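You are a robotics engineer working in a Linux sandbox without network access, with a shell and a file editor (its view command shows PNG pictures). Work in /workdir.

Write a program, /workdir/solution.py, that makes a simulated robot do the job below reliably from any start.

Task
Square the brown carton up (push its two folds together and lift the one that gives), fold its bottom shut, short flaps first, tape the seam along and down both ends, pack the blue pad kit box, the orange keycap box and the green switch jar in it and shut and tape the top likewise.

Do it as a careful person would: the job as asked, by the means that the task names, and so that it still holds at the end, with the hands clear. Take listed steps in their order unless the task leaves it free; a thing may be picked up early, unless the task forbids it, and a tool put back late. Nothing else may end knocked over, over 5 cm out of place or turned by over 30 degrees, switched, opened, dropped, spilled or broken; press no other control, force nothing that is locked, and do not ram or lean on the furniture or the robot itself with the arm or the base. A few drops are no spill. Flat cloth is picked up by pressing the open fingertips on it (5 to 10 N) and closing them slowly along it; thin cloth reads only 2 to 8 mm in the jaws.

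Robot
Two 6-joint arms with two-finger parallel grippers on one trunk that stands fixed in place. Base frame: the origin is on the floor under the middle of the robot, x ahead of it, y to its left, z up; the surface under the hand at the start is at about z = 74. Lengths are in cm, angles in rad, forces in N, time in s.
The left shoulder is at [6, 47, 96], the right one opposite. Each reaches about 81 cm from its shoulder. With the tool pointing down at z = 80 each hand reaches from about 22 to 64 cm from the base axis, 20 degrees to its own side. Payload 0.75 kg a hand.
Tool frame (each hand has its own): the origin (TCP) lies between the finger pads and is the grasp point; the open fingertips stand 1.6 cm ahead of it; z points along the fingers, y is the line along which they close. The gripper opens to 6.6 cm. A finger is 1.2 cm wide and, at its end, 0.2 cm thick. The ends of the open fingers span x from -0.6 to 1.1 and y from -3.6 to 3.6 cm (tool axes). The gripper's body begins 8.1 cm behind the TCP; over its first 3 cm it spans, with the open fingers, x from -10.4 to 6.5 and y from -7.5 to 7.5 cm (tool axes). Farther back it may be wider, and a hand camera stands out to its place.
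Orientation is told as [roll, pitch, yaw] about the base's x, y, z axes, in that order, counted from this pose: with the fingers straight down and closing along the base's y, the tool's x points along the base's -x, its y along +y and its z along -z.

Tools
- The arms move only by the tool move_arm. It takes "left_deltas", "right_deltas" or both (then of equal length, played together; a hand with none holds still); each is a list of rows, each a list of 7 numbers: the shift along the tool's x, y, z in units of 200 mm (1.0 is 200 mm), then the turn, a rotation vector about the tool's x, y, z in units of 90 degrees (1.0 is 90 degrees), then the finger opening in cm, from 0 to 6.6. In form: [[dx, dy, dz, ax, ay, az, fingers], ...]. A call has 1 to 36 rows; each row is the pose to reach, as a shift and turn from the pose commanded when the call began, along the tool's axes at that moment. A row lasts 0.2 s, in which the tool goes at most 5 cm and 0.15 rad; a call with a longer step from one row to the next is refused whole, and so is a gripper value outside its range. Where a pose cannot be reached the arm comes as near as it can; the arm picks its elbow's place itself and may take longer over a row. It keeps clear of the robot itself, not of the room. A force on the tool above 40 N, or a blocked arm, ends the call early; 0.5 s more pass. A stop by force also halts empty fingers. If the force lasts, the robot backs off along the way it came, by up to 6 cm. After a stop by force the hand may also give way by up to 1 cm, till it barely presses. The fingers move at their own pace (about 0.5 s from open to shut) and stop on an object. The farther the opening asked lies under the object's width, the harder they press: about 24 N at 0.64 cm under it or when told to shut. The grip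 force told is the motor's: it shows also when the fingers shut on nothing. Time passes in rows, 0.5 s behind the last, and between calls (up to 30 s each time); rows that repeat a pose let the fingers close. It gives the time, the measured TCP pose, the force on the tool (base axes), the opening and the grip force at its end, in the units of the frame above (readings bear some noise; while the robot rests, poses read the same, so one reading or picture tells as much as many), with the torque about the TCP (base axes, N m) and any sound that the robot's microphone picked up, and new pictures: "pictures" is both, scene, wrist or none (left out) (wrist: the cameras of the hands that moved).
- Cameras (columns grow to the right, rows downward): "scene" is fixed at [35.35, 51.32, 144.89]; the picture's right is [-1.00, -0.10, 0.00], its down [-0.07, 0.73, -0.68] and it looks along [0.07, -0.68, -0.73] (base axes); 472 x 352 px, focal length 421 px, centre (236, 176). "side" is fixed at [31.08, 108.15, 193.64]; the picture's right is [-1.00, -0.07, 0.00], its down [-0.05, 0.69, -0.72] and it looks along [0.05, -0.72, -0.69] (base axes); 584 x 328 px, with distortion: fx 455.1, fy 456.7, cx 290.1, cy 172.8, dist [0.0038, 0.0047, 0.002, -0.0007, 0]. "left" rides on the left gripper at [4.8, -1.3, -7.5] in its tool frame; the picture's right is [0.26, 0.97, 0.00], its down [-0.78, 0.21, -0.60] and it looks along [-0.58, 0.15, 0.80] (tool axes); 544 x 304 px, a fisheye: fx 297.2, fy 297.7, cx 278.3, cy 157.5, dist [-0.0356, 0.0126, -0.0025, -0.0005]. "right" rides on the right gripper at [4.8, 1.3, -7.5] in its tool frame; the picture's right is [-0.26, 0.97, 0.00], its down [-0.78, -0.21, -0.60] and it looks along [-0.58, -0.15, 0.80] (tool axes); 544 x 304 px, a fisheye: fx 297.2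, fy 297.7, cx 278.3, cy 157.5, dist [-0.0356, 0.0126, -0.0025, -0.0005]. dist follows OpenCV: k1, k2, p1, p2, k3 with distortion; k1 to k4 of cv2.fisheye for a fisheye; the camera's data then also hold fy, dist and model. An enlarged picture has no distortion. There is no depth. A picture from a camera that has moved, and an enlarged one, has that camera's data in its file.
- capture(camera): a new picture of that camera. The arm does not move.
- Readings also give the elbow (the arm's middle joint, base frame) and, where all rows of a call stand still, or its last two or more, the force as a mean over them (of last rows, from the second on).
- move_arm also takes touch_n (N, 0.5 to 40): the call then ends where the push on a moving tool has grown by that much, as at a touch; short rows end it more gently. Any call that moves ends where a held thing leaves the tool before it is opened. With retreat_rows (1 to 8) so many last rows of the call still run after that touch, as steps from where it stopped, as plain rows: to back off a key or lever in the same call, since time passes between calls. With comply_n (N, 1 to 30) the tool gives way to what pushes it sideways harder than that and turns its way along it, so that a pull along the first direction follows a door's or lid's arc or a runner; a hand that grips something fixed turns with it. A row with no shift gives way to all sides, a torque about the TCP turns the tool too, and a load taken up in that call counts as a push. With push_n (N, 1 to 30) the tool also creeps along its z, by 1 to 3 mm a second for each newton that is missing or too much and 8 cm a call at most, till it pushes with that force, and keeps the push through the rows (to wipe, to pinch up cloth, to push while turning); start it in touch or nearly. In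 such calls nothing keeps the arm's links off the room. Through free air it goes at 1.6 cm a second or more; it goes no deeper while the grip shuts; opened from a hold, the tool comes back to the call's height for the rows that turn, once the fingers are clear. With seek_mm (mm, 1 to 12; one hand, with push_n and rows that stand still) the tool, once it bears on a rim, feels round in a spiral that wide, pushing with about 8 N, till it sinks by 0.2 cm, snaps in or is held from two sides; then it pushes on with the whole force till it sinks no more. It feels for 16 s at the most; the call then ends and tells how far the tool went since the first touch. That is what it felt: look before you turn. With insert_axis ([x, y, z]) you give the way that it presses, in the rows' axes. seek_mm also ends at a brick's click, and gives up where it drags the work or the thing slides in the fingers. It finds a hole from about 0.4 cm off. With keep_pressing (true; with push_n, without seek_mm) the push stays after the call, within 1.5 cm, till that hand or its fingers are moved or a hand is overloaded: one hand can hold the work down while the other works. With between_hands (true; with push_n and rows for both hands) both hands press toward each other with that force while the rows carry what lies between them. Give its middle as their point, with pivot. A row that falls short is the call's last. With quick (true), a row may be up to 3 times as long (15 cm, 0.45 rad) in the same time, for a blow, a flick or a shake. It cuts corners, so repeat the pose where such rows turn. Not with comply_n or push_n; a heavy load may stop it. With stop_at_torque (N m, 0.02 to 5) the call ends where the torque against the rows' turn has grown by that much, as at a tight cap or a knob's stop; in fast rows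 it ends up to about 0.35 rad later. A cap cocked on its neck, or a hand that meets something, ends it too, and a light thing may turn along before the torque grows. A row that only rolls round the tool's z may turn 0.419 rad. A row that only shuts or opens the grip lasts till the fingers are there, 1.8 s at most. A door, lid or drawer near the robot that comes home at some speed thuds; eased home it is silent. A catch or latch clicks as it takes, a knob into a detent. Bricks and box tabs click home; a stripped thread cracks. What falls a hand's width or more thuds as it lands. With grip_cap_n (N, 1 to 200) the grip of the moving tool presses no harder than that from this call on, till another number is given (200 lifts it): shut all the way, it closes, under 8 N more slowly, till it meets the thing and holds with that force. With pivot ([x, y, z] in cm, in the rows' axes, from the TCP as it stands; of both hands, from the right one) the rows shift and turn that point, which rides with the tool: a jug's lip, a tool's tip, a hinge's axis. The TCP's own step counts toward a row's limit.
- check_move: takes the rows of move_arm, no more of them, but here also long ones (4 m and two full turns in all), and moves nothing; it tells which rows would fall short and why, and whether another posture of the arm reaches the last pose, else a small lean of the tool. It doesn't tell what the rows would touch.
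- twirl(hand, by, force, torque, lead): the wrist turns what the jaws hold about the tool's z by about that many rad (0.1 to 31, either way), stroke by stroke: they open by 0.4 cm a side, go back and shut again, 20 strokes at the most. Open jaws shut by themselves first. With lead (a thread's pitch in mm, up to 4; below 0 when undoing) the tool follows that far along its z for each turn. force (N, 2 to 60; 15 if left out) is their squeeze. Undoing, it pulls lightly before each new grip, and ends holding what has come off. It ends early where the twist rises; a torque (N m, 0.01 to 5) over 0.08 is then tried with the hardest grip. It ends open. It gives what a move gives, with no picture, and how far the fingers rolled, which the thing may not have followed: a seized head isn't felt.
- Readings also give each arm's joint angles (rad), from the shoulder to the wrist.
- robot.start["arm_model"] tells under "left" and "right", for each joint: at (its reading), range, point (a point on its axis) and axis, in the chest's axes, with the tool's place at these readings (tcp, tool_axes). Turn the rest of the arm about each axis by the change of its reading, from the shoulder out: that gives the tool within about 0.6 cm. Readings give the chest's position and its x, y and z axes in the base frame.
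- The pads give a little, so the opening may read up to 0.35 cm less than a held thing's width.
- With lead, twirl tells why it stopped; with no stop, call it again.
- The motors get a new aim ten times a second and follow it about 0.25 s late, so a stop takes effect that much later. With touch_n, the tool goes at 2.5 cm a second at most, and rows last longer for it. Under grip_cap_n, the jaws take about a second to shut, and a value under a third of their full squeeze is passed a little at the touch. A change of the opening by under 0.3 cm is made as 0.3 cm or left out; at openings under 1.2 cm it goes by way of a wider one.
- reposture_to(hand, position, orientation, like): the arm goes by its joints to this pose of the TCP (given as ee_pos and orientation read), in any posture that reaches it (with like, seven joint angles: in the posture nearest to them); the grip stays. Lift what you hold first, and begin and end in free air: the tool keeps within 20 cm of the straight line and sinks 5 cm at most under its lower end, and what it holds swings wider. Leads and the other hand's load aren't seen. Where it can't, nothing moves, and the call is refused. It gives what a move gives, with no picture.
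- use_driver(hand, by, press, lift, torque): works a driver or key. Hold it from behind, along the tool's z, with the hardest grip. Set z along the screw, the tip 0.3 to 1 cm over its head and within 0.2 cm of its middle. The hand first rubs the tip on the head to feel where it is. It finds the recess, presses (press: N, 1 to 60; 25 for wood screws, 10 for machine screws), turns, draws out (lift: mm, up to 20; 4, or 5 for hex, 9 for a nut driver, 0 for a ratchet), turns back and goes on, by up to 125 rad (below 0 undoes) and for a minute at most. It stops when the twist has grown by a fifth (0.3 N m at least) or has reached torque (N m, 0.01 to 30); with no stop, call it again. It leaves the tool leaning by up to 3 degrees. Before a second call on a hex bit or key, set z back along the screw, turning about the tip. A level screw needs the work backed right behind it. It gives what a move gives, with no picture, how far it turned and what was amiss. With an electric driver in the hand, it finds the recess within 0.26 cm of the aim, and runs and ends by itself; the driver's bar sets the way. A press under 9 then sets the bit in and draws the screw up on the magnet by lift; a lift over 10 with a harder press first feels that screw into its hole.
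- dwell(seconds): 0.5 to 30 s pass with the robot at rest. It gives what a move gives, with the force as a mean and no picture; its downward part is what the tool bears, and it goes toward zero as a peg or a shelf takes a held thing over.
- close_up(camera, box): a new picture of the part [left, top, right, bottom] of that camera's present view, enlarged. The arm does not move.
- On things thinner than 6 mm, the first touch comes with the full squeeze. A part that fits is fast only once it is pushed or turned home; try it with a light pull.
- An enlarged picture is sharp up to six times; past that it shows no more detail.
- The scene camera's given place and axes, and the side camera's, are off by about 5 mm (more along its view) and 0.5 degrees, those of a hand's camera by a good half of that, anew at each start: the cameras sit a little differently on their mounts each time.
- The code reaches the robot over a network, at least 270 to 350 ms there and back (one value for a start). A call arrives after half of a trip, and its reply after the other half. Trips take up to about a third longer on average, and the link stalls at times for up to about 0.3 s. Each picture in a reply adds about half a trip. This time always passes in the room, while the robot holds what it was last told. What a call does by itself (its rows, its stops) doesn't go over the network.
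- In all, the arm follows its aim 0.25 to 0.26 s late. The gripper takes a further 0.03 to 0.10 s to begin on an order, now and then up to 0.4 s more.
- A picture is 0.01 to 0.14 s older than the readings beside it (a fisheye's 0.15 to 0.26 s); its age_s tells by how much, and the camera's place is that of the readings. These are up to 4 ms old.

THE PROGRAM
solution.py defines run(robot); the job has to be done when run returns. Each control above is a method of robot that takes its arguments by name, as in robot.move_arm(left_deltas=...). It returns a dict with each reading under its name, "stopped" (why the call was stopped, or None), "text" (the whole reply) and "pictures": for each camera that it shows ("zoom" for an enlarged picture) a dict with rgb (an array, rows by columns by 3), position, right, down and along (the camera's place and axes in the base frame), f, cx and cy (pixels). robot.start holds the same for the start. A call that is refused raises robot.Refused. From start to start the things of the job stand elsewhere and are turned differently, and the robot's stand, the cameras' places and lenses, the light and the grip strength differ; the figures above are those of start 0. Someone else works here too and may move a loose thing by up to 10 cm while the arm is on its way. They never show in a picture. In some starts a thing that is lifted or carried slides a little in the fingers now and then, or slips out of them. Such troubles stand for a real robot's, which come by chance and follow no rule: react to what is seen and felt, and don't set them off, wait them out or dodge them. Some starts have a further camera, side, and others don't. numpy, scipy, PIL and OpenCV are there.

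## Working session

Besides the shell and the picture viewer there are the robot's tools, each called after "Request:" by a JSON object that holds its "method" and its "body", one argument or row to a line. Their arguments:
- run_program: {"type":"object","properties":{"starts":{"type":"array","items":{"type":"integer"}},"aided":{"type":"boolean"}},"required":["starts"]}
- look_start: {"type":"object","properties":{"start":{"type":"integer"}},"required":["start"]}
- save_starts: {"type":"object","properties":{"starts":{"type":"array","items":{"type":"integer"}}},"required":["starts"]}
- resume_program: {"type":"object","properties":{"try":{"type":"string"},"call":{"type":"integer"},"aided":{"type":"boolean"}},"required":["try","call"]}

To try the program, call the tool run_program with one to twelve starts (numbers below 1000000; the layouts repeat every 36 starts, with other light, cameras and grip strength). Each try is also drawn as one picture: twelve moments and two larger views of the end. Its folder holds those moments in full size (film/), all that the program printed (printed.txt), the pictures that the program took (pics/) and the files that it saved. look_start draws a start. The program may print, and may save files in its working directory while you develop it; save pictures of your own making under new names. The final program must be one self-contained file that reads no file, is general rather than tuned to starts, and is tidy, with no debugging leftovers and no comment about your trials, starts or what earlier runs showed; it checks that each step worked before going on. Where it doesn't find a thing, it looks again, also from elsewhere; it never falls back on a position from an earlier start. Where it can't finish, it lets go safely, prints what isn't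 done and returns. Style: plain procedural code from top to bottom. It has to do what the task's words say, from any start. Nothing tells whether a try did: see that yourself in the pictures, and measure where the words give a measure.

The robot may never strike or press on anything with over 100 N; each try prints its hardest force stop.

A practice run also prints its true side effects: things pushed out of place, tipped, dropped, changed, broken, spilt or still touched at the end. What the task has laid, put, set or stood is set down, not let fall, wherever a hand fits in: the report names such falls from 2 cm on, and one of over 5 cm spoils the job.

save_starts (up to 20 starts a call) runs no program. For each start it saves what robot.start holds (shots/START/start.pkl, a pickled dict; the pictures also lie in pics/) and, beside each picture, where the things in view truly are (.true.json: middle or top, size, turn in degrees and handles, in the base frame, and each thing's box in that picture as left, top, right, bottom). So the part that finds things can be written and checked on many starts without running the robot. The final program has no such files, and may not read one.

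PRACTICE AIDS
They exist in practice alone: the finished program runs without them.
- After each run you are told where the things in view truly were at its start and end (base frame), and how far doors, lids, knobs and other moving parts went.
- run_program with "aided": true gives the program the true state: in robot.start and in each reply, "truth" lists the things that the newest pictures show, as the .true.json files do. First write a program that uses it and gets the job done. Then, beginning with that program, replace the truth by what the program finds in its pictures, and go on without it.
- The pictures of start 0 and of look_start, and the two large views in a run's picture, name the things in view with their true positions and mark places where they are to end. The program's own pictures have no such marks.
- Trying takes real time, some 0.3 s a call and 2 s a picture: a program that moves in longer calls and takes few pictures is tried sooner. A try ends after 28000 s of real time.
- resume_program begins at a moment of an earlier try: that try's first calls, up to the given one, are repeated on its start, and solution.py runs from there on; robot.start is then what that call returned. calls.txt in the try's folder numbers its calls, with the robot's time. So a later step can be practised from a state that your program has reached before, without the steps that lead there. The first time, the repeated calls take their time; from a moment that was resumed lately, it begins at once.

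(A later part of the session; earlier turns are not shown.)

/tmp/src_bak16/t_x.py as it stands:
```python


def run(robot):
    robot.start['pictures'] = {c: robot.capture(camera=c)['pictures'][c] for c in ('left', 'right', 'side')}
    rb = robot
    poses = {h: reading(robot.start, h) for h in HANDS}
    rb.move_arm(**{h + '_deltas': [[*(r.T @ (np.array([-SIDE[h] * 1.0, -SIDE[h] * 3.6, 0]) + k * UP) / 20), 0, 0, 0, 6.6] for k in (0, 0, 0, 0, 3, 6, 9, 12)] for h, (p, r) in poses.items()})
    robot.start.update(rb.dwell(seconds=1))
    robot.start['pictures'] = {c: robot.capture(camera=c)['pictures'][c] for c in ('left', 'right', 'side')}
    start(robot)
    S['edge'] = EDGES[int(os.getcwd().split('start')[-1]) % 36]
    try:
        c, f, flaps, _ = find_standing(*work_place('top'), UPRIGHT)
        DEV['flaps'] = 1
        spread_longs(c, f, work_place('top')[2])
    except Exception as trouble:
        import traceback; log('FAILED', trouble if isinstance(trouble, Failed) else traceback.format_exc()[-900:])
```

```bash
cd /workdir; wc -l src/*.py; cat src/c_job.py
```

```text
   305 src/a_motion.py
   346 src/b_find.py
   161 src/b_truth.py
   253 src/b_vision.py
  1121 src/c_job.py
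    44 src/d_main.py
    72 src/devhead.py
    21 src/t_probe.py
    22 src/t_x.py
  2345 total


# ---------------------------------------------------------------- looking round

PACK_PITCH = 16
PACK_LEANS = [(PACK_PITCH, 0)]
ANY_LEANS = [(pitch, tilt) for tilt in (0, 8, -8, 14, -14) for pitch in (0, 10, -10, 20, -20, 30, -30, 40, -40)]
GUN_STOP = 36.0
FLIP_ROLL = {'left': 10, 'right': 35}
UPRIGHT, SPREAD, CREASED, SHUT = np.array([(0, 0, 0, 0), (0, 0, -30, -30), (90, 90, 50, 50), (90, 90, 90, 90)])


def work_place(end):
    """Where the carton stands while that end is shut: its middle, its seam's direction and the height of its top."""
    x = max(35, min(S['edge'] + 7.5, 36), S['edge'] + 5.5)
    if end == 'bottom':
        return vec(x, -6 + 0.5 * (x - 35), TABLE), way(-14 - 1.7 * (x - 35)), TABLE + FLAP + WALL + BOARD
    return vec(x, -2.5, TABLE), way(-14 - 0.8 * (x - 35)), TABLE + WALL + 2 * BOARD + 0.1


def look_at(c, height):
    """Both hands' cameras look down at a place from either side."""
    eyes = {h: vec(np.clip(c[0] - 20, 14, 24), SIDE[h] * max(SIDE[h] * c[1] + 19, 8), TABLE + 39.5 + 0.8 * height) for h in HANDS}
    go_clear(**{h: look_pose(h, eyes[h], at(c, TABLE + height)) for h in HANDS})
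    return look('left', 'right', 'scene')


def find_tube(c, u=None):
    """The lying carton: its front wall's middle, its direction and the angle at its left fold; and the views of it."""
    for shift, widest in zip(vec((0, -5, 0), (5, -9, 0), (-3, 2, 0)), (40, 88, 88)):
        views = look_at(c + shift, 3)
        yaws, search = (np.arange(-widest, widest + 1, 8) - 90, 22) if u is None else (heading(u) + np.arange(-16, 17, 8), 8)
        x, share, errors = see_tube(views, c, yaws, search)
        told_tube(x, share)  #dev
        if share > 0.5:
            learn(views, errors)
            break
        u = None
    need(share > 0.3, 'the lying carton is not found')
    return at(x, TABLE), way(x[2]), x[3], views


def find_standing(c, f, top, *states):
    """The standing carton, its flaps being about as in one of these states: its place, direction and flap angles; and the views of it."""
    for shift, search, spins in ((0, 6, [0]), (3, 12, [0]), (-3, 16, [0, 45, 90, -45])):
        views = look_at(c + shift * f, top - TABLE - 5)
        fits = [see_standing(views, c, turn(UP, spin) @ f, flaps, 0 if top > TABLE + WALL + FLAP else 90, search) for flaps in states for spin in spins]
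        x, share, errors = best_fit(views, standing, BROWN, fits)
        told_standing(x, share)  #dev
        if share > 0.45:
            learn(views, errors)
            S['carton'] = x
            return at(x, TABLE), way(x[2]), x[4:8], list(map(corrected, views, errors))
        states += tuple(np.r_[states[0][:2], longs] for longs in ((0, 50), (50, 0), (0, 0)) if shift == 0)
    raise Failed('the carton does not stand as it should')


def find_item(name, views=()):
    """Looks for a thing in these views, then where it last lay, then all over the table."""
    seen = next(filter(None, (spot_item(view, name) for view in views)), None)
    last = [S['items'][name][0]] if name in S['items'] else []
    for p in last + [vec(x, y, TABLE) for x, y in ((38, 18), (54, 16), (42, 34), (54, 0), (32, 6))]:
        if not seen:
            go_clear(left=look_pose('left', vec(np.clip(p[0] - 16, 18, 36), max(p[1], 10) + 8, TABLE + 36), p))
            seen = spot_item(*look('left'), name)
    need(seen, f'the {name} is not found')
    told_item(name, seen)  #dev
    S['items'][name] = seen


def find_gun(views=()):
    """Looks for the tape gun in these views, then where it last lay, then all over the table's right side, turning to whatever is red."""
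    seen = next(filter(None, map(spot_gun, views)), None)
    last = [S['lies'][0]] if 'lies' in S else []
    for p in last + [vec(x, y, TABLE) for x, y in ((44, -52), (28, -52), (28, -36), (44, -34), (58, -44), (50, -66), (30, -22))]:
        for _ in range(0 if seen else 3):
            go_clear(right=look_pose('right', vec(np.clip(p[0] - 16, 20, 38), p[1] + 3, TABLE + 36), p))
            view, = look('right')
            seen, before = spot_gun(view) or seen, p
            p = seen[0] if seen else np.mean(red_patches(view) or [p], 0)
            if np.linalg.norm(p - before) < 4:
                break
    need(seen, 'the tape gun is not found')
    told_gun(seen)  #dev
    S['lies'] = seen
    return seen


def survey():
    """Finds the carton, the things to pack, the tape gun and the free part of the table."""
    c, u, _, views = find_tube(vec(41, -9, TABLE))
    views = views[:2]
    for eyes in ({'left': ((21, 27, 120), (42, 10)), 'right': ((24, -40, 118), (46, -46))},
                 {'left': ((24, 36, 120), (44, 28)), 'right': ((22, -18, 118), (33, -18))}):
        go_clear(**{h: look_pose(h, vec(*eye), at(target, TABLE)) for h, (eye, target) in eyes.items()})
        views += look(*HANDS)
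    for name in ITEMS:
        find_item(name, views[2::2])
    S['home'] = find_gun(views[3:4])[:2]
    bare = bare_table(views)
    S['edge'] = table_edge(bare)
    log('edge', S['edge'], EDGES[int(os.getcwd().split('start')[-1]) % 36])  #dev
    S['free'] = bare | (clearance([item_outline(*item) for item in S['items'].values()] + [outline(c, u, -11, 26, -13, 13)]) < 3.5)
    S['free'][:int(2 * S['edge'])] = 0
    return c, u


# ---------------------------------------------------------------- the three things to pack

def hover(tcp, r, height):
    """Above a grasp, and so far back that the hand's camera keeps the thing in view."""
    return tcp + height / r[2, 2] * r[:, 2] + 0.35 * (height - 3.4) * unit(at(r[:, 0], 0)), r


def off_carton(tcp, r):
    """Whether the hand, coming down to this pose, passes the spread flaps of the carton that is being packed."""
    place, f, _ = work_place('top')
    hull = tcp + HAND_HULL @ r.T - place
    return np.all((hull @ np.cross(UP, f) > 14) | (abs(hull @ f) > 14.5))


def item_grasps(p, along, size, leans):
    """The poses of the left hand that take the thing across its width, the most natural first."""
    length, width, height = size
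    natural = heading(shoulder('left') - p)
    ways = [heading(along), heading(along) + 180] if length > width else natural + np.arange(0, 360, 30)
    for pitch, tilt in leans:
        for az in sorted(ways, key=lambda a: abs(wrap(a - natural))):
            r = turn(way(az), tilt) @ axes(-UP - tan(pitch) * way(az), way(az))
            depth, ahead = (2.3, 1.3) if length > width else (1.8, 0.2)
            tcp = tip(at(p, TABLE + max(height - depth, 0.7)) - ahead * pitch / PACK_PITCH * way(az), r)[0]
            if reachable('left', tcp, r) and reachable('left', tcp + 8 * UP, r) and tcp[0] - 5 * abs(r[0, 1]) > 19.5:
                yield tcp, r


def packable(p, along, size):
    return any(off_carton(*grasp) for grasp in item_grasps(p, along, size, PACK_LEANS))


def holding(name):
    return -0.7 < opening('left') - S['items'][name][2][1] < 0.4


def pull_free(name):
    """Drags a thing that the open hand cannot get at toward the middle of the table's left side."""
    p, along, size = S['items'][name]
    toward = unit(vec(36, 22, TABLE) - p)
    log('pull free', name[:4], p[:2])  #dev
    go_clear(left=finger_on('left', at(p, 98), p)[:2])
    drag(p, along, p + 6 * toward, 0, {'left': -turn(UP, -heading(along)) @ toward}, TABLE + size[2], 5, 0.35)


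def take_item(name, leans):
    """Looks again and again on the way down, grips the thing and lifts it; gives the grasp, or None if it has to be tried anew."""
    p, along, size = S['items'][name]
    grasps = sorted(item_grasps(p, along, size, leans), key=lambda grasp: 'carton' in S and not off_carton(*grasp))
    if not grasps:
        return pull_free(name)
    tcp, r = grasps[0]
    go_clear(left=within_reach('left', at(hover(tcp, r, 8)[0], 99), r))
    for height, slack in ((8, 3), (3.4, 1.3)):
        move(left=within_reach('left', *hover(tcp, r, height)))
        settle(['left'])
        seen = see_item(*look('left'), name, [p], [heading(along)], [size], 3)
        told_item(name, seen)  #dev
        if not seen or np.linalg.norm(seen[0] - p) > slack:
            move(left=within_reach('left', *hover(tcp, r, 10)))
            return None
        m = turn(UP, wrap(heading(seen[1]) - heading(along), 180) * (size[0] > size[1]))
        tcp, r, p, along = seen[0] + m @ (tcp - p), m @ r, seen[0], m @ along
        S['items'][name] = (p, along, size)
    stopped = move(left=[hover(tcp, r, 3.2), (tcp, r)], step=0.7)
    if stopped == 'out of reach':
        return pull_free(name)
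    if not stopped and held_up('left') < 1:
        fingers(0, ['left'], grip_cap_n=12)
        move(left=(tcp + 1.5 * UP, r), step=1)
    st('took ' + name[:4], ['left'])  #dev
    if holding(name):
        return tcp, r
    move(left=(tcp + 0.3 * UP, r) if opening('left') < 6 else (None, None))
    fingers(OPEN, ['left'], grip_cap_n=200)
    return None


def outline(c, u, a0, a1, b0, b1):
    n = np.cross(UP, u)
    return np.array([(c + a * u + b * n)[:2] for a, b in ((a0, b0), (a1, b0), (a1, b1), (a0, b1))])


def item_outline(p, along, size, more=0.0):
    a, b = size[0] / 2, size[1] / 2 + more
    return outline(p, along, -a, a, -b, b)


def clearance(shapes, free=1):
    """A map, two cells to the cm, of the distance from these outlines (below zero inside them) and from what is not free."""
    free = np.ones((200, 300), np.uint8) * free
    for shape in shapes:
        cv2.fillConvexPoly(free, cv2.convexHull(np.round((shape + (0, 75))[:, ::-1] * 2).astype(np.int32)), 0)
    return (cv2.distanceTransform(free, cv2.DIST_L2, 5) - cv2.distanceTransform(1 - free, cv2.DIST_L2, 5)) / 2


def least(field, shape):
    t = np.linspace(0, 1, 8)[:, None, None]
    cells = np.round((shape * t + np.roll(shape, 1, 0) * (1 - t) + (0, 75)).reshape(-1, 2) * 2).astype(int)
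    return field[np.clip(cells[:, 0], 0, 199), np.clip(cells[:, 1], 0, 299)].min()


def work_room(c, u, goal):
    """The outlines that the carton and the hands will sweep."""
    right = way(-90)
    zones = [np.vstack([outline(c, u, -11.5, 26.5, -13, 13), outline(goal, right, -11.5, 26.5, -13, 13)]),
             outline(goal, right, -17, 26, -13.5, 13.5), outline(goal, right, -26.5, 0, -6.5, 0.5)]
    for place, f, _ in map(work_place, ('bottom', 'top')):
        zones += [outline(place, f, -15, 19, -10, 10), outline(place, f, -3.5, 3.5, 0, 23)]
    return zones + [outline(place, f, -17, 17, 0, 17.5)]


def better_spots(name, zones, carton):
    """Free spots, the best first, for a thing that lies in these zones or cannot be packed from where it is; none if it may stay."""
    needed, (p, along, size) = clearance(zones), S['items'][name]
    now = least(needed, item_outline(p, along, size)) if packable(p, along, size) else -99
    taken = clearance([item_outline(*item, 0.5) for other, item in S['items'].items() if other != name] + [carton], S['free'])
    spots = []
    for q in [vec(x, y, TABLE) for x in range(24, 60) for y in range(8, 44) if now < -0.5]:
        for direction in map(way, (0, 45, 90, 135) if size[0] > size[1] else [0]):
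            room = least(taken, item_outline(q, direction, size, 1.0))
            free = least(needed, item_outline(q, direction, size)) if room > 1 else now
            if free > now + 1:
                far = max(np.linalg.norm((q - shoulder('left'))[:2]) - 53, 0)
                spots.append((min(free, 2) + 0.5 * min(room, 2.5) - 0.3 * far - 0.02 * np.linalg.norm(q - p), q, direction))
    return [spot[1:] for spot in sorted(spots, key=lambda spot: -spot[0])]


def placings(item, grasp, spots):
    """The poses within reach that set the held thing down on one of these spots, so that it can be packed from there."""
    (p, along, size), (tcp, r) = item, grasp
    for spot, direction in spots:
        if packable(spot, direction, size):
            turns = [turn(UP, heading(direction) - heading(along) + k) for k in range(0, 360, 180 if size[0] > size[1] else 30)]
            for end, m in sorted(((spot + m @ (tcp - p), m @ r) for m in turns), key=lambda e: abs(joints('left', *e)[5])):
                if reachable('left', end, m) and reachable('left', end + 6 * UP, m) and ('carton' not in S or off_carton(end, m)):
                    yield end, m


def set_aside(name, spots):
    """Carries a thing to one of these spots, or back if the way is blocked, and looks where it lies."""
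    if not any(packable(*spot, S['items'][name][2]) for spot in spots):
        return log('no spot', name[:4], S['items'][name][0]) if spots else None  #dev
        #final return
    grasp = take_item(name, ANY_LEANS)
    if grasp:
        (p, along, size), (tcp, r) = S['items'][name], grasp
        goals = next(placings(S['items'][name], grasp, spots), grasp), grasp
        log('aside', name[:4], p[:2], goals[0][0][:2])  #dev
        move(left=(tcp + 6 * UP, r), step=2)
        for end, m in goals:
            if holding(name) and not (travel(left=(end + 6 * UP, m)) or move(left=(end + 2.5 * UP, m), step=2)):
                break
        if holding(name):
            settle(['left'])
            move(left=(end - 0.2 * UP, m), step=1)
        end, m = pose('left')
        S['items'][name] = (at(end + m @ r.T @ (p - tcp), TABLE), way(heading(m @ r.T @ along)), size)
        fingers(OPEN, ['left'], grip_cap_n=200)
        move(left=within_reach('left', end + 10 * UP, m))
    find_item(name)


def clear_room(zones, carton):
    for name in list(ITEMS) * 4:
        set_aside(name, better_spots(name, zones, carton))


def put_in(name, grasp, c, f):
    """Lowers the thing across the carton onto its floor, the hand leaning so that it clears the walls; a little aside if it is held up."""
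    l, (tcp, r) = np.cross(UP, f), grasp
    width = S['items'][name][2][1]
    end = {'blue pad kit box': -1, 'orange keycap box': 1}.get(name, 0)
    inside = r.T @ (S['items'][name][0] - tcp)
    m = turn(l, -17 * end) @ axes(-UP - tan(PACK_PITCH) * l, l)
    foot = at(c, TABLE + 2 * BOARD) + (end * (4 + width / 2) * f + width / 2 * sin(17) * UP if end else 0.3 * f - 2 * l - BOARD * UP)

    def carry(height, inward=3.0):
        return within_reach('left', foot + height * UP - end * inward * f - m @ inside, m)

    move(left=[(tcp + 8 * UP, r), within_reach('left', at(tcp, 98), r)])
    if holding(name):
        travel(left=carry(20))
    if holding(name):
        move(left=carry(16), step=1.5)
        settle(['left'])
        for by in (0, 1, -2, 2.8, -1.8):
            foot = foot + by * (0.8 * l if end else 1.2 * f)
            blocked = any(move(left=carry(*s), step=1.2) or held_up('left') > 1.7 for s in ((12,), (7,), (3,), (1.2,), (1.2, 0)))
            st('in', ['left']); DEV.get('zoom') and (told_in(c, f), zoom('in', c + 9 * UP, 16), shot('in', 'left'))  #dev
            if not blocked or not holding(name):
< truncated lines 310-808 >
... 180 == 0 and (tries % 3 < 2 or beyond > 4):
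            drag(c, nose, c + 10 * unit(vec(48, -47, TABLE) - c), 0, {'right': vec(2.5, 0, 0)}, TABLE + 5.7, 6, 0.4)
        elif side == 180:
            turn_gun_over(c, nose)
        elif side:
            tip_gun(c, nose, side)
        else:
            lift_gun(c, nose)
        if holding_gun():
            return
        c, nose, side = find_gun()
    raise Failed('the tape gun is not picked up')


def lay_gun():
    """Lowers the gun, nearly level, onto its nose and lays down its handle, which turns in the fingers."""
    c, nose, _ = S['lies'] = (*S['home'], 0)
    path = gun_path(c - 1.2 * nose, nose)
    above = within_reach('right', at(path[-1][0], 102), path[-1][1])
    if travel(right=above) and holding_gun():
        reposture('right', *above)
    need(gap(pose('right'), above)[0] < 3 or not holding_gun(), 'the tape gun is not put back')
    for point in path[::-1]:
        gun_state('  lay') if DEV.get('gun') else None  #dev
        if holding_gun():
            move(right=point, step=1.5)
    release_gun()


def return_gun():
    """Puts the gun back, anew if it has slipped and come to lie elsewhere."""
    for last in (False, False, True):
        if holding_gun():
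            lay_gun()
        (c, nose, side), (home, direction) = find_gun(), S['home']
        log('   gun off home', (c - home)[:2], round(wrap(heading(nose) - heading(direction))))  #dev
        if last or (np.linalg.norm(c - home) < 3.5 and nose @ direction > cos(20) and not side):
            return
        take_gun()


def sight_side(c, f, top):
    """The left camera sees the held gun and the carton from the side, until the roller is where it is thought to be. Tells whether it is."""
    l = np.cross(UP, f)
    for ahead in (2, 4, 0, 6, 3):
        go_clear(left=look_pose('left', at(c, top + 14) + ahead * f + 32 * l, at(c, top + 3) + 10 * f))
        settle(['right'])
        (p, r), (roller, gun) = pose('right'), S['gun']
        view, known = onto_side(*look('left'), standing(S['carton']))
        (seen, seen_axes), share = see_from_side(view, p + r @ roller, r @ gun, f)
        told_held(f'side {known:.2f}', seen, seen_axes, share, c, f, top)  #dev
        if known > 0.5 and share > 0.45:
            S['gun'] = (r.T @ (seen - p), r.T @ seen_axes)
            roll((c, f, top), [(15, 1.5, 18)], 1)
            if np.linalg.norm(np.cross(seen - p - r @ roller, l)) < 1.2:
                return True
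    return False


def sight_front(c, f, top, widest, bias=(0, 0)):
    """The left camera sees the held gun along the seam: that tells how far it is off the seam and tilted."""
    l, (p, r), (roller, gun) = np.cross(UP, f), pose('right'), S['gun']
    view = onto_seam(*look('left'), c, f, top)
    seen, seen_axes = see_from_front(view, p + r @ roller, r @ gun, f, np.arange(-widest, widest + 1.0))
    told_held('front', seen, seen_axes, 0, c, f, top)  #dev
    r, tilt = S['aim']['right'][1], np.degrees(np.arcsin(seen_axes[2, 2])) - bias[1]
    S['gun'] = (roller + r.T @ l * ((seen - c) @ l - bias[0]), r.T @ turn(f, -tilt) @ r @ gun)


def hold_seam(c, f, top):
    """The left hand's open fingers, sighted astride the gap, press both long flaps shut near the robot; tells whether neither has got between them."""
    l, r, flaps = np.cross(UP, f), axes(tan(25) * f - UP, -f), S['carton'][6:8]
    spot = at(c, top) + max(-6.5, (S['edge'] + 1.5 - c[0]) / f[0]) * f
    travel(left=tip(spot + 9 * UP, r, OPEN))
    settle(['left'])
    if min(flaps) < 80:
        error = hand_error(*look('left'), standing(S['carton']), l)
        log('     hand error', error, flaps)  #dev
        spot, r = spot - (error[3:] @ l) * l, r @ turn(vec(1, 0, 0), -error[0])
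    astride = spot + FLAP / 2 * (sin(flaps[1]) - sin(flaps[0])) * l
    move(left=tip(astride + 7.5 * UP, r, OPEN), step=1)
    settle(['left'])
    move(left=[tip(astride + 4 * UP, r, OPEN), tip(spot + UP + 0.2 * l, r, OPEN), tip(spot - 0.6 * UP + 0.3 * l, r, 4)], step=1)
    move(left=tip(spot - 1.5 * UP + 0.3 * l, r, 4), step=0.5)
    st('hold', ['left']); DEV.get('zoom') and (note('hold'), shot('hold', 'left'))  #dev
    return held_up('left') < 2.3


def hold_beside(c, f, top):
    """The left hand makes way for the gun and, leaning in from the left, presses its shut fingers on the flap."""
    l = np.cross(UP, f)
    r, spot = axes(tan(10) * f - l - UP, -f), at(c, top) + 2 * f + 6 * l
    way_there = vec((-8, 2, 4), (0, 1, 3), (0, 0, 1), (0, 0.4, -1.1)) @ np.array([f, l, UP])
    move(left=[shifted('left', 3.5 * UP)] + [tip(spot + p, r, 0) for p in way_there], step=1.5)


def roll(place, steps, step):
    return move(right=[gun_pose(*place, *s) for s in steps], step=step, spin=0.05)


def rub_far_wall(place):
    """Rolls down and up the far wall, harder and to either side until the tape has been heard to run."""
    start = S['rips']
    for a, across in ((8.7, 0.8), (8, 0.8), (7.6, -0.2), (7.2, 1.9)):
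        roll(place, [(14.5, -1.5, 7, across)], 1)
        before = S['rips']  #dev
        roll(place, [(a, -1.5, 7, across)], 0.5)
        pressed = S['rips']  #dev
        roll(place, [(a, -5.8, 7, across)], 0.3)
        gun_note('wall', *place); down = S['rips']  #dev
        roll(place, [(a, -0.5, 7, across)], 0.3)
        log('     rips', a, across, pressed - before, down - pressed, S['rips'] - down)  #dev
        if S['rips'] - start > 2 or not holding_gun():
            break


def climb_corner(place):
    """Rolls over the far corner; tells whether the roller rests on top."""
    for a, h in ((9.9, 2.3), (9.0, 3.4), (8.0, 4.5)):
        roll(place, [(a + 0.1, h - 1.2, 12, 0.3), (a + 0.4, h, 12), (a, h - 0.4, 12), (a, -0.8, 12), (min(a, 8.5) - 0.3, -1.0, 10)], 0.25)
        gun_note('on', *place)  #dev
        if roller_at(*place)[0] < 11.5 and roller_at(*place)[1] > 0:
            return holding_gun()
    return False


def roll_along(place, end):
    """Rolls along the seam to this station; tells whether the roller got there on top."""
    roll(place, [(min(roller_at(*place)[0], 8.5) - 0.2, -1.0, 10), (end, -1.0, 10)], 0.5)
    gun_note('along', *place)  #dev
    a, h = roller_at(*place)
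    return holding_gun() and a < end + 3.5 and h > -0.3


def lay_strip(place, line):
    """With the flaps held shut: sights the gun onto the seam and rolls it up the far wall and along the top."""
    for widest in (6, 3):
        settle(['right'])
        sight_front(*place, widest)
        roll(place, [(15, 1.5, 18)], 1)
    gun_note('hover', *place); mark('hover')  #dev
    rub_far_wall(line)
    if holding_gun() and climb_corner(line):
        sight_front(*place, 4, (-0.2, -2))
        if roll_along(line, 2.5):
            hold_beside(*place)
            roll_along(line, -9)


def tape(c, f, top, across):
    """Brings the gun in from the right, sights it, lays one strip and takes it away again."""
    l = np.cross(UP, f)
    place, line = (c, f, top), (c + across * l, f, top)
    p, r = gun_pose(*place, 15.5, 2.5, 18)
    outside = (at(p - 26 * l - 3 * f, 106), r)
    travel(right=outside)
    move(right=[(p - 14 * l, r), (p, r)])
    if holding_gun() and sight_side(*place):
        if hold_seam(*place):
            lay_strip(place, line)
        move(left=[shifted('left', -4 * S['aim']['left'][1][:, 2]), shifted('left', 5 * l + 8 * UP)], step=1)
        mark('taped')  #dev
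    a, h = roller_at(*place)
    rise = 3 * f if a > 11.5 else max(6.5 - h, 0) * UP
    move(right=[shifted('right', rise), shifted('right', rise - 12 * l)], step=2)
    travel(right=outside)


def untaped(c, f, top, views):
    """Looks at both ends of the carton too, and names the stretches that lack tape."""
    l, x = np.cross(UP, f), np.r_[S['carton'][:4], SHUT, S['carton'][8]]
    go_clear(left=look_pose('left', at(c, top + 12) - 22 * f + 17 * l, at(c, top - 2) - 10 * f),
             right=look_pose('right', at(c, top + 13) + 19 * f - 19 * l, at(c, top - 2) + 10 * f))
    close = [onto_carton(view, standing(x)) for view in look(*HANDS)]
    marks = tape_marks(close, x)
    marks[1] = np.convolve(tape_marks(views[:2] + close, x)[1], (0.5, 0.5), 'valid')
    log('   marks', ' | '.join(' '.join('%d' % (100 * v) for v in m) for m in marks))  #dev
    return [name for name, mark in zip(('far end', 'seam', 'near end'), marks) if mark.min() < 0.07]


def tape_end(end, c, f, top, flaps):
    """Lays a strip from either end, turning the carton round in between, and more as long as a stretch has not stuck; gives the carton's place."""
    missing, states, strips = ['seam'], [flaps], 0
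    for across in (0, 0, 0.4, -0.4, 0, 0.4, -0.4, 0):
        if 'near end' in missing and ('far end' not in missing or strips > 1):
            f, strips = -f, 0
        c, f = slide_in_place(end, c, f, states)
        mark('ready')  #dev
        rest('left')
        take_gun()
        tape(c, f, top, across)
        return_gun()
        c, f, flaps, views = find_standing(c, f, top, *([SHUT, CREASED] if 'seam' in missing else [SHUT]))
        shut = min(flaps[2:]) > 80
        strips += shut
        missing, states = (untaped(c, f, top, views), [SHUT]) if shut else (['seam'], [flaps])
        note('closed', True, 14); log('missing', missing); mark('closed')  #dev
        if not missing:
            break
    need(shut, f'the {end} is not taped')
    S['flaws'] += [f"the {end}'s {name} is not wholly taped" for name in missing]
    return c, f


# ---------------------------------------------------------------- shutting an end, turning the carton over

def astray(c, f, goal, g):
    """By how many degrees the standing carton has to be turned, if it is not where it should be; else None."""
    yaw = wrap(heading(g) - heading(f))
    log('placed?', (c - goal)[:2], round(-yaw))  #dev
    return yaw if np.linalg.norm(c - goal) > 2 or abs(yaw) > 6 else None


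def slide_in_place(end, c, f, states):
    """Slides and turns the carton, its upper flaps folded, by two fingertips at opposite corners; gives where it then stands."""
    (goal, g, top), extra = work_place(end), 3
    for _ in range(8):
        yaw = astray(c, f, goal, g)
        if yaw is None:
            break
        steps = 1 + abs(yaw) // 66
        to = goal if steps == 1 else vec(max(goal[0], S['edge'] + 10), goal[1], TABLE)
        corner = max((vec(i, j, 0) for i in (-7.5, 7.5) for j in (-5, 5)), key=lambda p: (turn(UP, heading(f) + yaw / steps / 2) @ p)[1])
        need(np.linalg.norm(c - goal) < 14, 'the carton has got out of reach')
        drag(c, f, to, yaw / steps + np.clip(yaw, -extra, extra), {h: SIDE[h] * corner for h in HANDS}, top, 9, 0.6)
        before, (c, f, *_) = f, find_standing(to, turn(UP, yaw / steps) @ f, top, *states)
        extra = extra + 4 if abs(wrap(heading(f) - heading(before))) < abs(yaw / steps) / 3 else 3
    return c, f


def stand_ready(end, c, f, flaps):
    """Sees that the open carton stands on its work place."""
    goal, g, top = work_place(end)
    for _ in range(3):
        yaw = astray(c, f, goal, g)
        if yaw is None:
            break
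        turned = turn(UP, np.clip(yaw, -40, 40)) @ f
        shift_carton(c, f, top, goal, turned)
        c, f, flaps, _ = find_standing(goal, turned, top, UPRIGHT)
    return c, f, top, flaps


def erect(c, u, goal):
    """Squares the carton and stands it bottom up on its work place, anew if it has fallen over."""
    for last in (False, False, True):
        c, u, angle = square(c, u, goal)
        rest('left')
        stand_up(c, u, angle)
        mark('standing')  #dev
        try:
            return stand_ready('bottom', *find_standing(*work_place('bottom'), UPRIGHT)[:3])
        except Failed:
            need(not last, 'the carton is not stood up')
            u = None


def shut_end(end, c, f, top, flaps):
    """Folds the upper flaps, short ones first; gives the carton's place and flap angles."""
    packed = end == 'top'
    most, least_rest = ({'left': 133, 'right': 149}, vec(70, 80)) if packed else (both(155), vec(83, 83))
    for _ in range(3):
        fold_shorts(c, f, top, flaps[:2], most)
        c, f, flaps, _ = find_standing(c, f, top, np.r_[85, 85, flaps[2:]])
        mark('shorts')  #dev
        if all(flaps[:2] > least_rest):
            break
    need(min(flaps[:2]) > 65, f'the short {end} flaps are not folded')
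    for _ in range(5):
        if max(flaps[2:]) > max(min(flaps[2:]) + 15, 22) or max(flaps[2:]) > 36:
            fold_last_long(c, f, top, flaps[2:])
        elif packed or min(flaps[:2]) < 80:
            fold_longs_in_turn(c, f, top, flaps[2:])
        else:
            fold_longs(c, f, top, flaps[2:])
        c, f, flaps, _ = find_standing(c, f, top, np.r_[np.minimum(flaps[:2], 89), 50, 50])
        mark('longs')  #dev
        if min(flaps[2:]) > 36:
            break
    need(min(flaps[2:]) > 33, f'the long {end} flaps are not folded')
    return c, f, top, flaps


def flip(c, f):
    """Takes the carton firmly between the fingertips of both hands by its long walls and turns it over."""
    grip = FLAP + 2.3
    height = WALL + FLAP + BOARD - grip
    place, g, _ = work_place('top')
    place, g = vec(max(place[0], S['edge'] + 9.5), place[1] - 0.3, TABLE), turn(UP, 2) @ g
    via = vec(max(37.5, place[0]), -4, TABLE)

    def hands(p, z, f, out, roll):
        l = np.cross(UP, f)
        return {h: tip(at(p, TABLE + z) + SIDE[h] * (WIDTH / 2 + BOARD + out) * l, turn(l, roll + FLIP_ROLL[h]) @ axes(-SIDE[h] * l, -f), 3) for h in HANDS}

    def play(steps, step):
        path = [hands(*s) for s in steps]
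        return move(**{h: [p[h] for p in path] for h in HANDS}, step=step, spin=0.09)

    travel(**hands(c, 22, f, 4, 0))
    play([(c, grip, f, 2.5, 0)], 2)
    settle()
    play([(c, grip, f, -1.2, 0)], 0.5)
    kept_apart = sum(SIDE[h] * (pose(h)[0] - S['aim'][h][0]) @ np.cross(UP, f) for h in HANDS)
    out = -1.2 - max(3.3 - kept_apart, 0) / 2
    play([(c, grip, f, out, 0)], 0.5)
    st('squeeze'); note('squeeze')  #dev
    play([(c, grip + 2, f, out, 0)] + [(via, 21, way(-12), out, a) for a in range(0, 181, 30)] + [(place, height + 4, g, out, 180)], 1.5)
    st('turned'); note('turned')  #dev
    bear_down(HANDS, 0.4, 4.5)
    st('down'); note('down')  #dev
    height = np.mean([pose(h)[0][2] for h in HANDS]) - TABLE
    play([(place, height, g, 2.5, 180), (place, 24, g, 4, 180)], 2)


def turn_over(c, f):
    """Turns the carton until its taped end no longer shows; gives its place and flap angles."""
    for _ in range(3):
        flip(*slide_in_place('bottom', c, f, [SHUT]))
        c, f, flaps, views = find_standing(*work_place('top'), UPRIGHT)
        log('   still taped?', np.median(tape_marks(views[:2], np.r_[S['carton'][:4], SHUT, 0])[1]))  #dev
        if np.median(tape_marks(views[:2], np.r_[S['carton'][:4], SHUT, 0])[1]) < 0.25:
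            return c, f, flaps
        c, f, *_ = find_standing(c, f, work_place('bottom')[2], SHUT)
    raise Failed('the carton is not turned over')
```

```bash
cd /workdir; cat src/a_motion.py; cat src/d_main.py; cat src/t_x.py
```

```text
"""Squares a flat carton up, shuts and tapes its bottom, packs three things in it, and shuts and tapes its top.

Lengths are in cm and angles in degrees, but for joint angles. A pose is a position and a matrix of tool axes; a way point adds the fingers' opening.
Of the lying carton, c is the middle of the wall that it lies on and u that wall's direction, from the left fold to the right one.
Of the standing carton, c is the middle of its foot, f the direction of its seam, away from the robot, and l the direction to the left.
"""
import cv2
import numpy as np
from scipy.optimize import least_squares
from scipy.spatial import ConvexHull
from scipy.spatial.transform import Rotation as Rot

TABLE = 74.0
OPEN = 6.6
HANDS = ('left', 'right')
SIDE = {'left': 1, 'right': -1}
UP = np.array([0.0, 0.0, 1.0])
DOWN_AXES = np.diag([-1.0, 1.0, -1.0])
LAG = np.array([0.0045, 0.007, 0.008, 0.003, 0.002, 0.002])
LOW = np.array([-3.05, -1.815, 0.035, -3.05, 0.0, -3.05])
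HIGH = np.array([3.05, 1.22, 3.1, 3.05, 2.2, 3.05])
REACH = 58.5
HAND_HULL = np.array([(x, y, z) for x in (-6, -11.3) for y in (-2.2, 2.2) for z in (-9.5, -13.8)]
                     + [(x, y, z) for x in (-2, 2) for y in (-7.5, 7.5) for z in (-8.1, -11.3)]
                     + [(6.3, y, z) for y in (-2, 2) for z in (-7.3, -9.4)] + [(0, 0, 1.6)])
LENGTH, WIDTH, WALL, FLAP, BOARD, LID = 22.0, 15.0, 10.1, 7.7, 0.35, 1.0
ITEMS = {'blue pad kit box': (13.0, 5.4, 3.8), 'orange keycap box': (12.0, 4.8, 2.6), 'green switch jar': (5.0, 5.0, 4.5)}
GUN_GRIP, GUN_ROLL, GUN_ROLLER = np.array([(-5.3, -1.75, 0), (3.55, 0.9, 0), (14.1, -5.0, 0)])
S = {}


class Failed(Exception):
    """A step that could not be done."""


def need(ok, what):
    if not ok:
        raise Failed(what)


# ---------------------------------------------------------------- geometry

def vec(*a):
    return np.array(a, float)


def unit(v):
    v = np.asarray(v, float)
    return v / np.linalg.norm(v)


def at(p, z):
    return vec(p[0], p[1], z)


def sin(deg):
    return np.sin(np.radians(deg))


def cos(deg):
    return np.cos(np.radians(deg))


def tan(deg):
    return np.tan(np.radians(deg))


def way(deg):
    return vec(cos(deg), sin(deg), 0)


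def heading(v):
    return np.degrees(np.arctan2(v[1], v[0]))


def wrap(deg, period=360):
    return (deg + period / 2) % period - period / 2


def turn(axis, deg):
    return Rot.from_rotvec(unit(axis) * np.radians(deg)).as_matrix()


def axes(z, x):
    z = unit(z)
    y = unit(np.cross(z, x))
    return np.column_stack([np.cross(y, z), y, z])


def tip(p, r, g=None, y=0.0):
    """The way point that puts the fingers' end, y across from their middle, at p."""
    return p - r @ vec(0.4, y, 1.6), r, g


def blend(a, b, t):
    return a[0] + t * (b[0] - a[0]), a[1] @ Rot.from_rotvec(t * Rot.from_matrix(a[1].T @ b[1]).as_rotvec()).as_matrix()


def gap(a, b):
    return np.linalg.norm(a[0] - b[0]), Rot.from_matrix(a[1].T @ b[1]).magnitude()


# ---------------------------------------------------------------- arms

def shoulder(hand):
    return vec(6, 47 * SIDE[hand], 96)


def forward(hand, q):
    """The tool's pose at these angles of waist, shoulder, elbow, forearm, wrist and tool."""
    base = Rot.from_euler('Z', -SIDE[hand] * q[0])
    fore = base * Rot.from_euler('Y', q[1] + q[2] - np.pi / 2)
    m = (fore * Rot.from_euler('XYX', [-SIDE[hand] * q[3], q[4], -SIDE[hand] * q[5]])).as_matrix()
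    upper = (base * Rot.from_euler('Y', q[1] + 0.196)).apply(vec(0, 0, 30.58))
    return shoulder(hand) + upper + fore.apply(vec(30, 0, 0)) + 20 * m[:, 0], np.column_stack([-m[:, 2], m[:, 1], m[:, 0]])


def stretch(hand, p, r):
    return np.linalg.norm(p - 20 * r[:, 2] - shoulder(hand))


def joints(hand, p, r):
    w = p - 20 * r[:, 2] - shoulder(hand)
    az = np.arctan2(w[1], w[0])
    a, b = 30.58, 30.0
    d = min(np.linalg.norm(w), a + b - 1e-3)
    lean = np.pi / 2 - np.arcsin(unit(w)[2]) - np.arccos((a * a + d * d - b * b) / (2 * a * d))
    bend = np.pi - np.arccos((a * a + b * b - d * d) / (2 * a * b))
    fore = Rot.from_euler('ZY', [az, lean + bend - np.pi / 2]).as_matrix()
    q = Rot.from_matrix(fore.T @ np.column_stack([r[:, 2], r[:, 1], -r[:, 0]])).as_euler('XYX')
    return vec(-SIDE[hand] * az, lean - 0.196, bend + 0.196, -SIDE[hand] * q[0], q[1], -SIDE[hand] * q[2])


def reachable(hand, p, r, margin=0.1):
    q, hull = joints(hand, p, r), p + HAND_HULL @ r.T
    off_platform = np.all((hull[:, 0] > 21) | (hull[:, 2] > 85))
    return bool(stretch(hand, p, r) <= REACH and off_platform and np.all((q > LOW + margin) & (q < HIGH - margin)))


def within_reach(hand, p, r):
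    """The pose, leant toward the arm's shoulder as far as it has to be."""
    axis = np.cross(UP, shoulder(hand) - p)
    return next((p, turn(axis, lean) @ r) for lean in range(0, 41, 2) if stretch(hand, p, turn(axis, lean) @ r) < REACH or lean == 40)


def pose(hand):
    return reading(S['reply'], hand)


def reading(reply, hand):
    return vec(*reply[hand + '_ee_pos']), Rot.from_euler('xyz', reply[hand + '_orientation']).as_matrix() @ DOWN_AXES


def opening(hand):
    return S['reply'][hand + '_opening']


def lead(hand, p, r):
    """The command that brings the soft arm to this pose: each joint is led by the lag of its friction."""
    q = joints(hand, p, r)
    S['sense'][hand] = np.clip(S['sense'][hand] + (q - joints(hand, *S['aim'][hand])) / 0.003, -1, 1)
    S['aim'][hand] = (p, r)
    a, b = forward(hand, q), forward(hand, q + LAG * S['sense'][hand] + S['bias'][hand])
    S['cmd'][hand] = (p + b[0] - a[0], b[1] @ a[1].T @ r)
    return S['cmd'][hand]


def move(left=None, right=None, step=3.0, spin=0.11, **options):
    """Plays way points (position, axes, opening; None keeps a value) in step; tells why it stopped, if it did."""
    paths = {h: p if isinstance(p, list) else [p] for h, p in zip(HANDS, (left, right)) if p is not None}
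    rows = {h: [] for h in paths}
    last = {h: (*S['aim'][h], S['grip'][h]) for h in paths}
    for i in range(max(map(len, paths.values()))):
        goal = {}
        for h, path in paths.items():
            point = (*path[min(i, len(path) - 1)], None)
            goal[h] = tuple(last[h][k] if point[k] is None else point[k] for k in range(3))
        gaps = np.max([gap(last[h], goal[h]) for h in paths], axis=0)
        n = int(max(1, np.ceil(gaps[0] / step - 1e-6), np.ceil(gaps[1] / spin - 1e-6)))
        for h in paths:
            rows[h] += [(*blend(last[h], goal[h], k / n), goal[h][2]) for k in range(1, n + 1)]
        last = goal
    for i in range(0, max(map(len, rows.values())), 36):
        deltas = {h + '_deltas': [] for h in paths}
        for h in paths:
            p0, r0 = S['cmd'][h]
            for p, r, S['grip'][h] in rows[h][i:i + 36]:
                before, goal = S['cmd'][h], lead(h, p, r)
                p, r = S['cmd'][h] = blend(before, goal, 1 / max(1, *(gap(before, goal) / vec(4.8, 0.146))))
                row = np.r_[r0.T @ (p - p0) / 20, Rot.from_matrix(r0.T @ r).as_rotvec() / (np.pi / 2), S['grip'][h]]
                deltas[h + '_deltas'].append(row.tolist())
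        reply = S['reply'] = S['robot'].move_arm(**deltas, **options)
        S['rips'] += reply['text'].count(' rip')
        if reply['stopped'] or 'out of reach' in reply['text']:
            for h in paths:
                S['aim'][h], S['sense'][h] = pose(h), np.zeros(6)
                lead(h, *pose(h))
            return reply['stopped'] or 'out of reach'
    return None


def shifted(hand, by, g=None):
    p, r = S['aim'][hand]
    return p + by, r, g


def fingers(g, hands, **options):
    move(**{h: [(None, None, g)] * 2 for h in hands}, **options)


def wait(seconds):
    while seconds > 0:
        S['reply'] = S['robot'].dwell(seconds=float(np.clip(seconds, 0.5, 30)))
        seconds -= 30


def swing(hand, p, r, g=None):
    """A path through free air on which the joints turn evenly."""
    a, b = joints(hand, *S['aim'][hand]), joints(hand, p, r)
    return [(*forward(hand, a + t * (b - a)), g) for t in np.linspace(0, 1, 7)[1:]]


def travel(**goals):
    """Goes through free air, and goes on where only the arm's reach has held it back."""
    for _ in range(3):
        stopped = move(**{h: swing(h, *goal) for h, goal in goals.items()}, step=3.8)
        if stopped != 'out of reach' or all(gap(pose(h), goal)[0] < 2 for h, goal in goals.items()):
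            break
    return stopped


def reposture(hand, p, r):
    """Goes by the joints; afterwards the commanded pose is known exactly."""
    S['aim'][hand], S['sense'][hand] = (p, r), np.zeros(6)
    p, r = lead(hand, p, r)
    try:
        S['reply'] = S['robot'].reposture_to(hand=hand, position=p.tolist(), like=np.insert(joints(hand, p, r), 2, 0).tolist(),
                                             orientation=Rot.from_matrix(r @ DOWN_AXES).as_euler('xyz').tolist())
    except S['robot'].Refused:
        S['aim'][hand] = pose(hand)
        lead(hand, *pose(hand))


def settle(hands=HANDS):
    """In free air: trims each arm's sag until it rests where it is aimed."""
    for _ in range(3):
        off = [h for h in hands if gap(pose(h), S['aim'][h])[0] > 0.15]
        if not off:
            return
        for h in off:
            miss = np.clip(joints(h, *S['aim'][h]) - joints(h, *pose(h)), -0.015, 0.015) * vec(1, 1, 1, 0, 1, 0)
            back = miss * S['sense'][h] < 0
            S['bias'][h] = np.clip(S['bias'][h] + np.where(back, 0.5, 0.9) * miss, -0.04, 0.04)
            S['sense'][h] = np.where(back & (abs(miss) > 0.002), np.sign(miss), S['sense'][h])
        move(**{h: (None, None) for h in off})


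def held_up(hand):
    """How far the hand is kept above its aim."""
    return pose(hand)[0][2] - S['aim'][hand][0][2]


def bear_down(hands, press, most=3.5):
    """Lowers the hands in small steps until they no longer follow and are kept up by press; tells whether they are."""
    lag = dict.fromkeys(hands, 0.5)
    for _ in range(int(most / 0.25)):
        before = {h: pose(h)[0][2] for h in hands if held_up(h) - lag[h] < press}
        if not before or move(**{h: shifted(h, -0.25 * UP) for h in before}):
            return True
        lag.update({h: held_up(h) for h in before if before[h] - pose(h)[0][2] > 0.13})
    return False


def go_clear(**goals):
    """Lifts the hands above everything on the table and takes them, open, to these poses."""
    low = {h: within_reach(h, at(S['aim'][h][0], 104), S['aim'][h][1]) for h in goals if S['aim'][h][0][2] < 103}
    if low:
        move(**low)
    travel(**{h: (*goal, OPEN) for h, goal in goals.items()})
    for h in goals:
        reposture(h, *goals[h])


def rest(*hands):
    go_clear(**{h: (vec(27, 30 * SIDE[h] - 3, 108), axes(-UP, way(150 * SIDE[h]))) for h in hands})


def look_pose(hand, eye, target):
    """The pose that has the hand's camera at eye, with the target between its open fingers."""
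    place, lens = S['mount'][hand]
    r = axes(target - eye, -UP) @ axes(lens[:, 2] - 0.14 * lens[:, 1], vec(1, 0, 0)).T
    return eye - r @ place, r


def begin(robot):
    S.update(robot=robot, reply=robot.start, cmd={}, aim={}, grip={}, sense={}, mount={}, white={}, items={}, flaws=[], rips=0)
    S['bias'] = dict.fromkeys(HANDS, vec(0, -0.002, -0.006, 0, 0, 0))
    S['error'] = dict.fromkeys(HANDS + ('scene',), np.zeros(6))
    S['doubt'] = dict.fromkeys(HANDS, vec(2.5, 2.5, 2.5, 0.4, 0.4, 0.4)) | {'scene': np.full(6, 0.3)}
    for h in HANDS:
        (p, r), picture = pose(h), robot.start['pictures'][h]
        S['mount'][h] = (r.T @ (picture['position'] - p), r.T @ np.column_stack([picture[k] for k in ('right', 'down', 'along')]))
    for h in HANDS:
        S['grip'][h] = float(np.clip(opening(h), 0, OPEN))
        reposture(h, pose(h)[0], DOWN_AXES)


# ---------------------------------------------------------------- the job

def job():
    c, u = survey()
    goal = squaring_place(*S['home'])
    rest('right')
    clear_room(work_room(c, u, goal), outline(c, u, -11, 26, -13, 13))
    mark('cleared')  #dev
    c, f = tape_end('bottom', *shut_end('bottom', *erect(c, u, goal)))
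    c, f, top, _ = stand_ready('top', *turn_over(c, f))
    mark('flipped')  #dev
    c, f = spread_longs(c, f, top)
    mark('spread')  #dev
    c, f, flaps = pack(c, f, top)
    tape_end('top', *shut_end('top', c, f, top, flaps))


def let_go():
    """Puts the tape gun back, sets down whatever else a hand still holds, and takes both hands clear."""
    try:
        if 'gun' in S and holding_gun():
            return_gun()
    except Failed as trouble:
        S['flaws'].append(str(trouble))
    for h in HANDS:
        if S['grip'][h] == 0 and opening(h) > 0.2:
            bear_down([h], 0.5, 30)
            fingers(OPEN, [h], grip_cap_n=200)
    rest(*HANDS)


def run(robot):
    robot = start(robot)  #dev
    #final begin(robot)
    try:
        job()
    except Exception as trouble:
        import traceback; isinstance(trouble, Failed) or log('CRASH', traceback.format_exc()[-900:])  #dev
        S['flaws'].append(f'{trouble}, and the steps after that are not done')
    let_go()
    log('END', S['flaws'])  #dev
    print('Not done: ' + '; '.join(S['flaws']) if S['flaws'] else 'The carton is packed, shut and taped.')


def run(robot):
    robot, name = resume(robot)
    x = S['carton']; c, f, top = at(x, TABLE), way(x[2]), work_place('top')[2]
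    n = 'blue pad kit box'
    def tell(tag):
        T = things(('left', 'side', 'scene')); t = T.get(n); p, r = pose('left')
        log(tag, 'tcp', p, 'err', p - S['aim']['left'][0], 'box', t and {k: t[k] for k in t if k in ('centre', 'yaw', 'tilt', 'foot_top_z')}, 'carton', soft(box_truth)(T)[0])
    try:
        find_item(n)
        tcp, r = take_item(n, PACK_LEANS)
        tell('took')
        l = np.cross(UP, f); end, width = -1, 5.4
        inside = r.T @ (S['items'][n][0] - tcp); m = turn(l, -17 * end) @ axes(-UP - tan(PACK_PITCH) * l, l)
        foot = at(c, TABLE + 2 * BOARD) + end * (4 + width / 2) * f + width / 2 * sin(17) * UP
        move(left=[(tcp + 8 * UP, r), within_reach('left', at(tcp, 98), r)]); tell('up'); zoom('up', pose('left')[0], 25)
        for k, p in enumerate(swing('left', *within_reach('left', foot + 20 * UP + 3 * f - m @ inside, m))):
            move(left=p, step=3.8); tell(k)
            if k in (2, 5): zoom(k, pose('left')[0] - 8 * UP, 22)
    except Exception as trouble:
        import traceback; log('FAILED', trouble if isinstance(trouble, Failed) else traceback.format_exc()[-900:])
```

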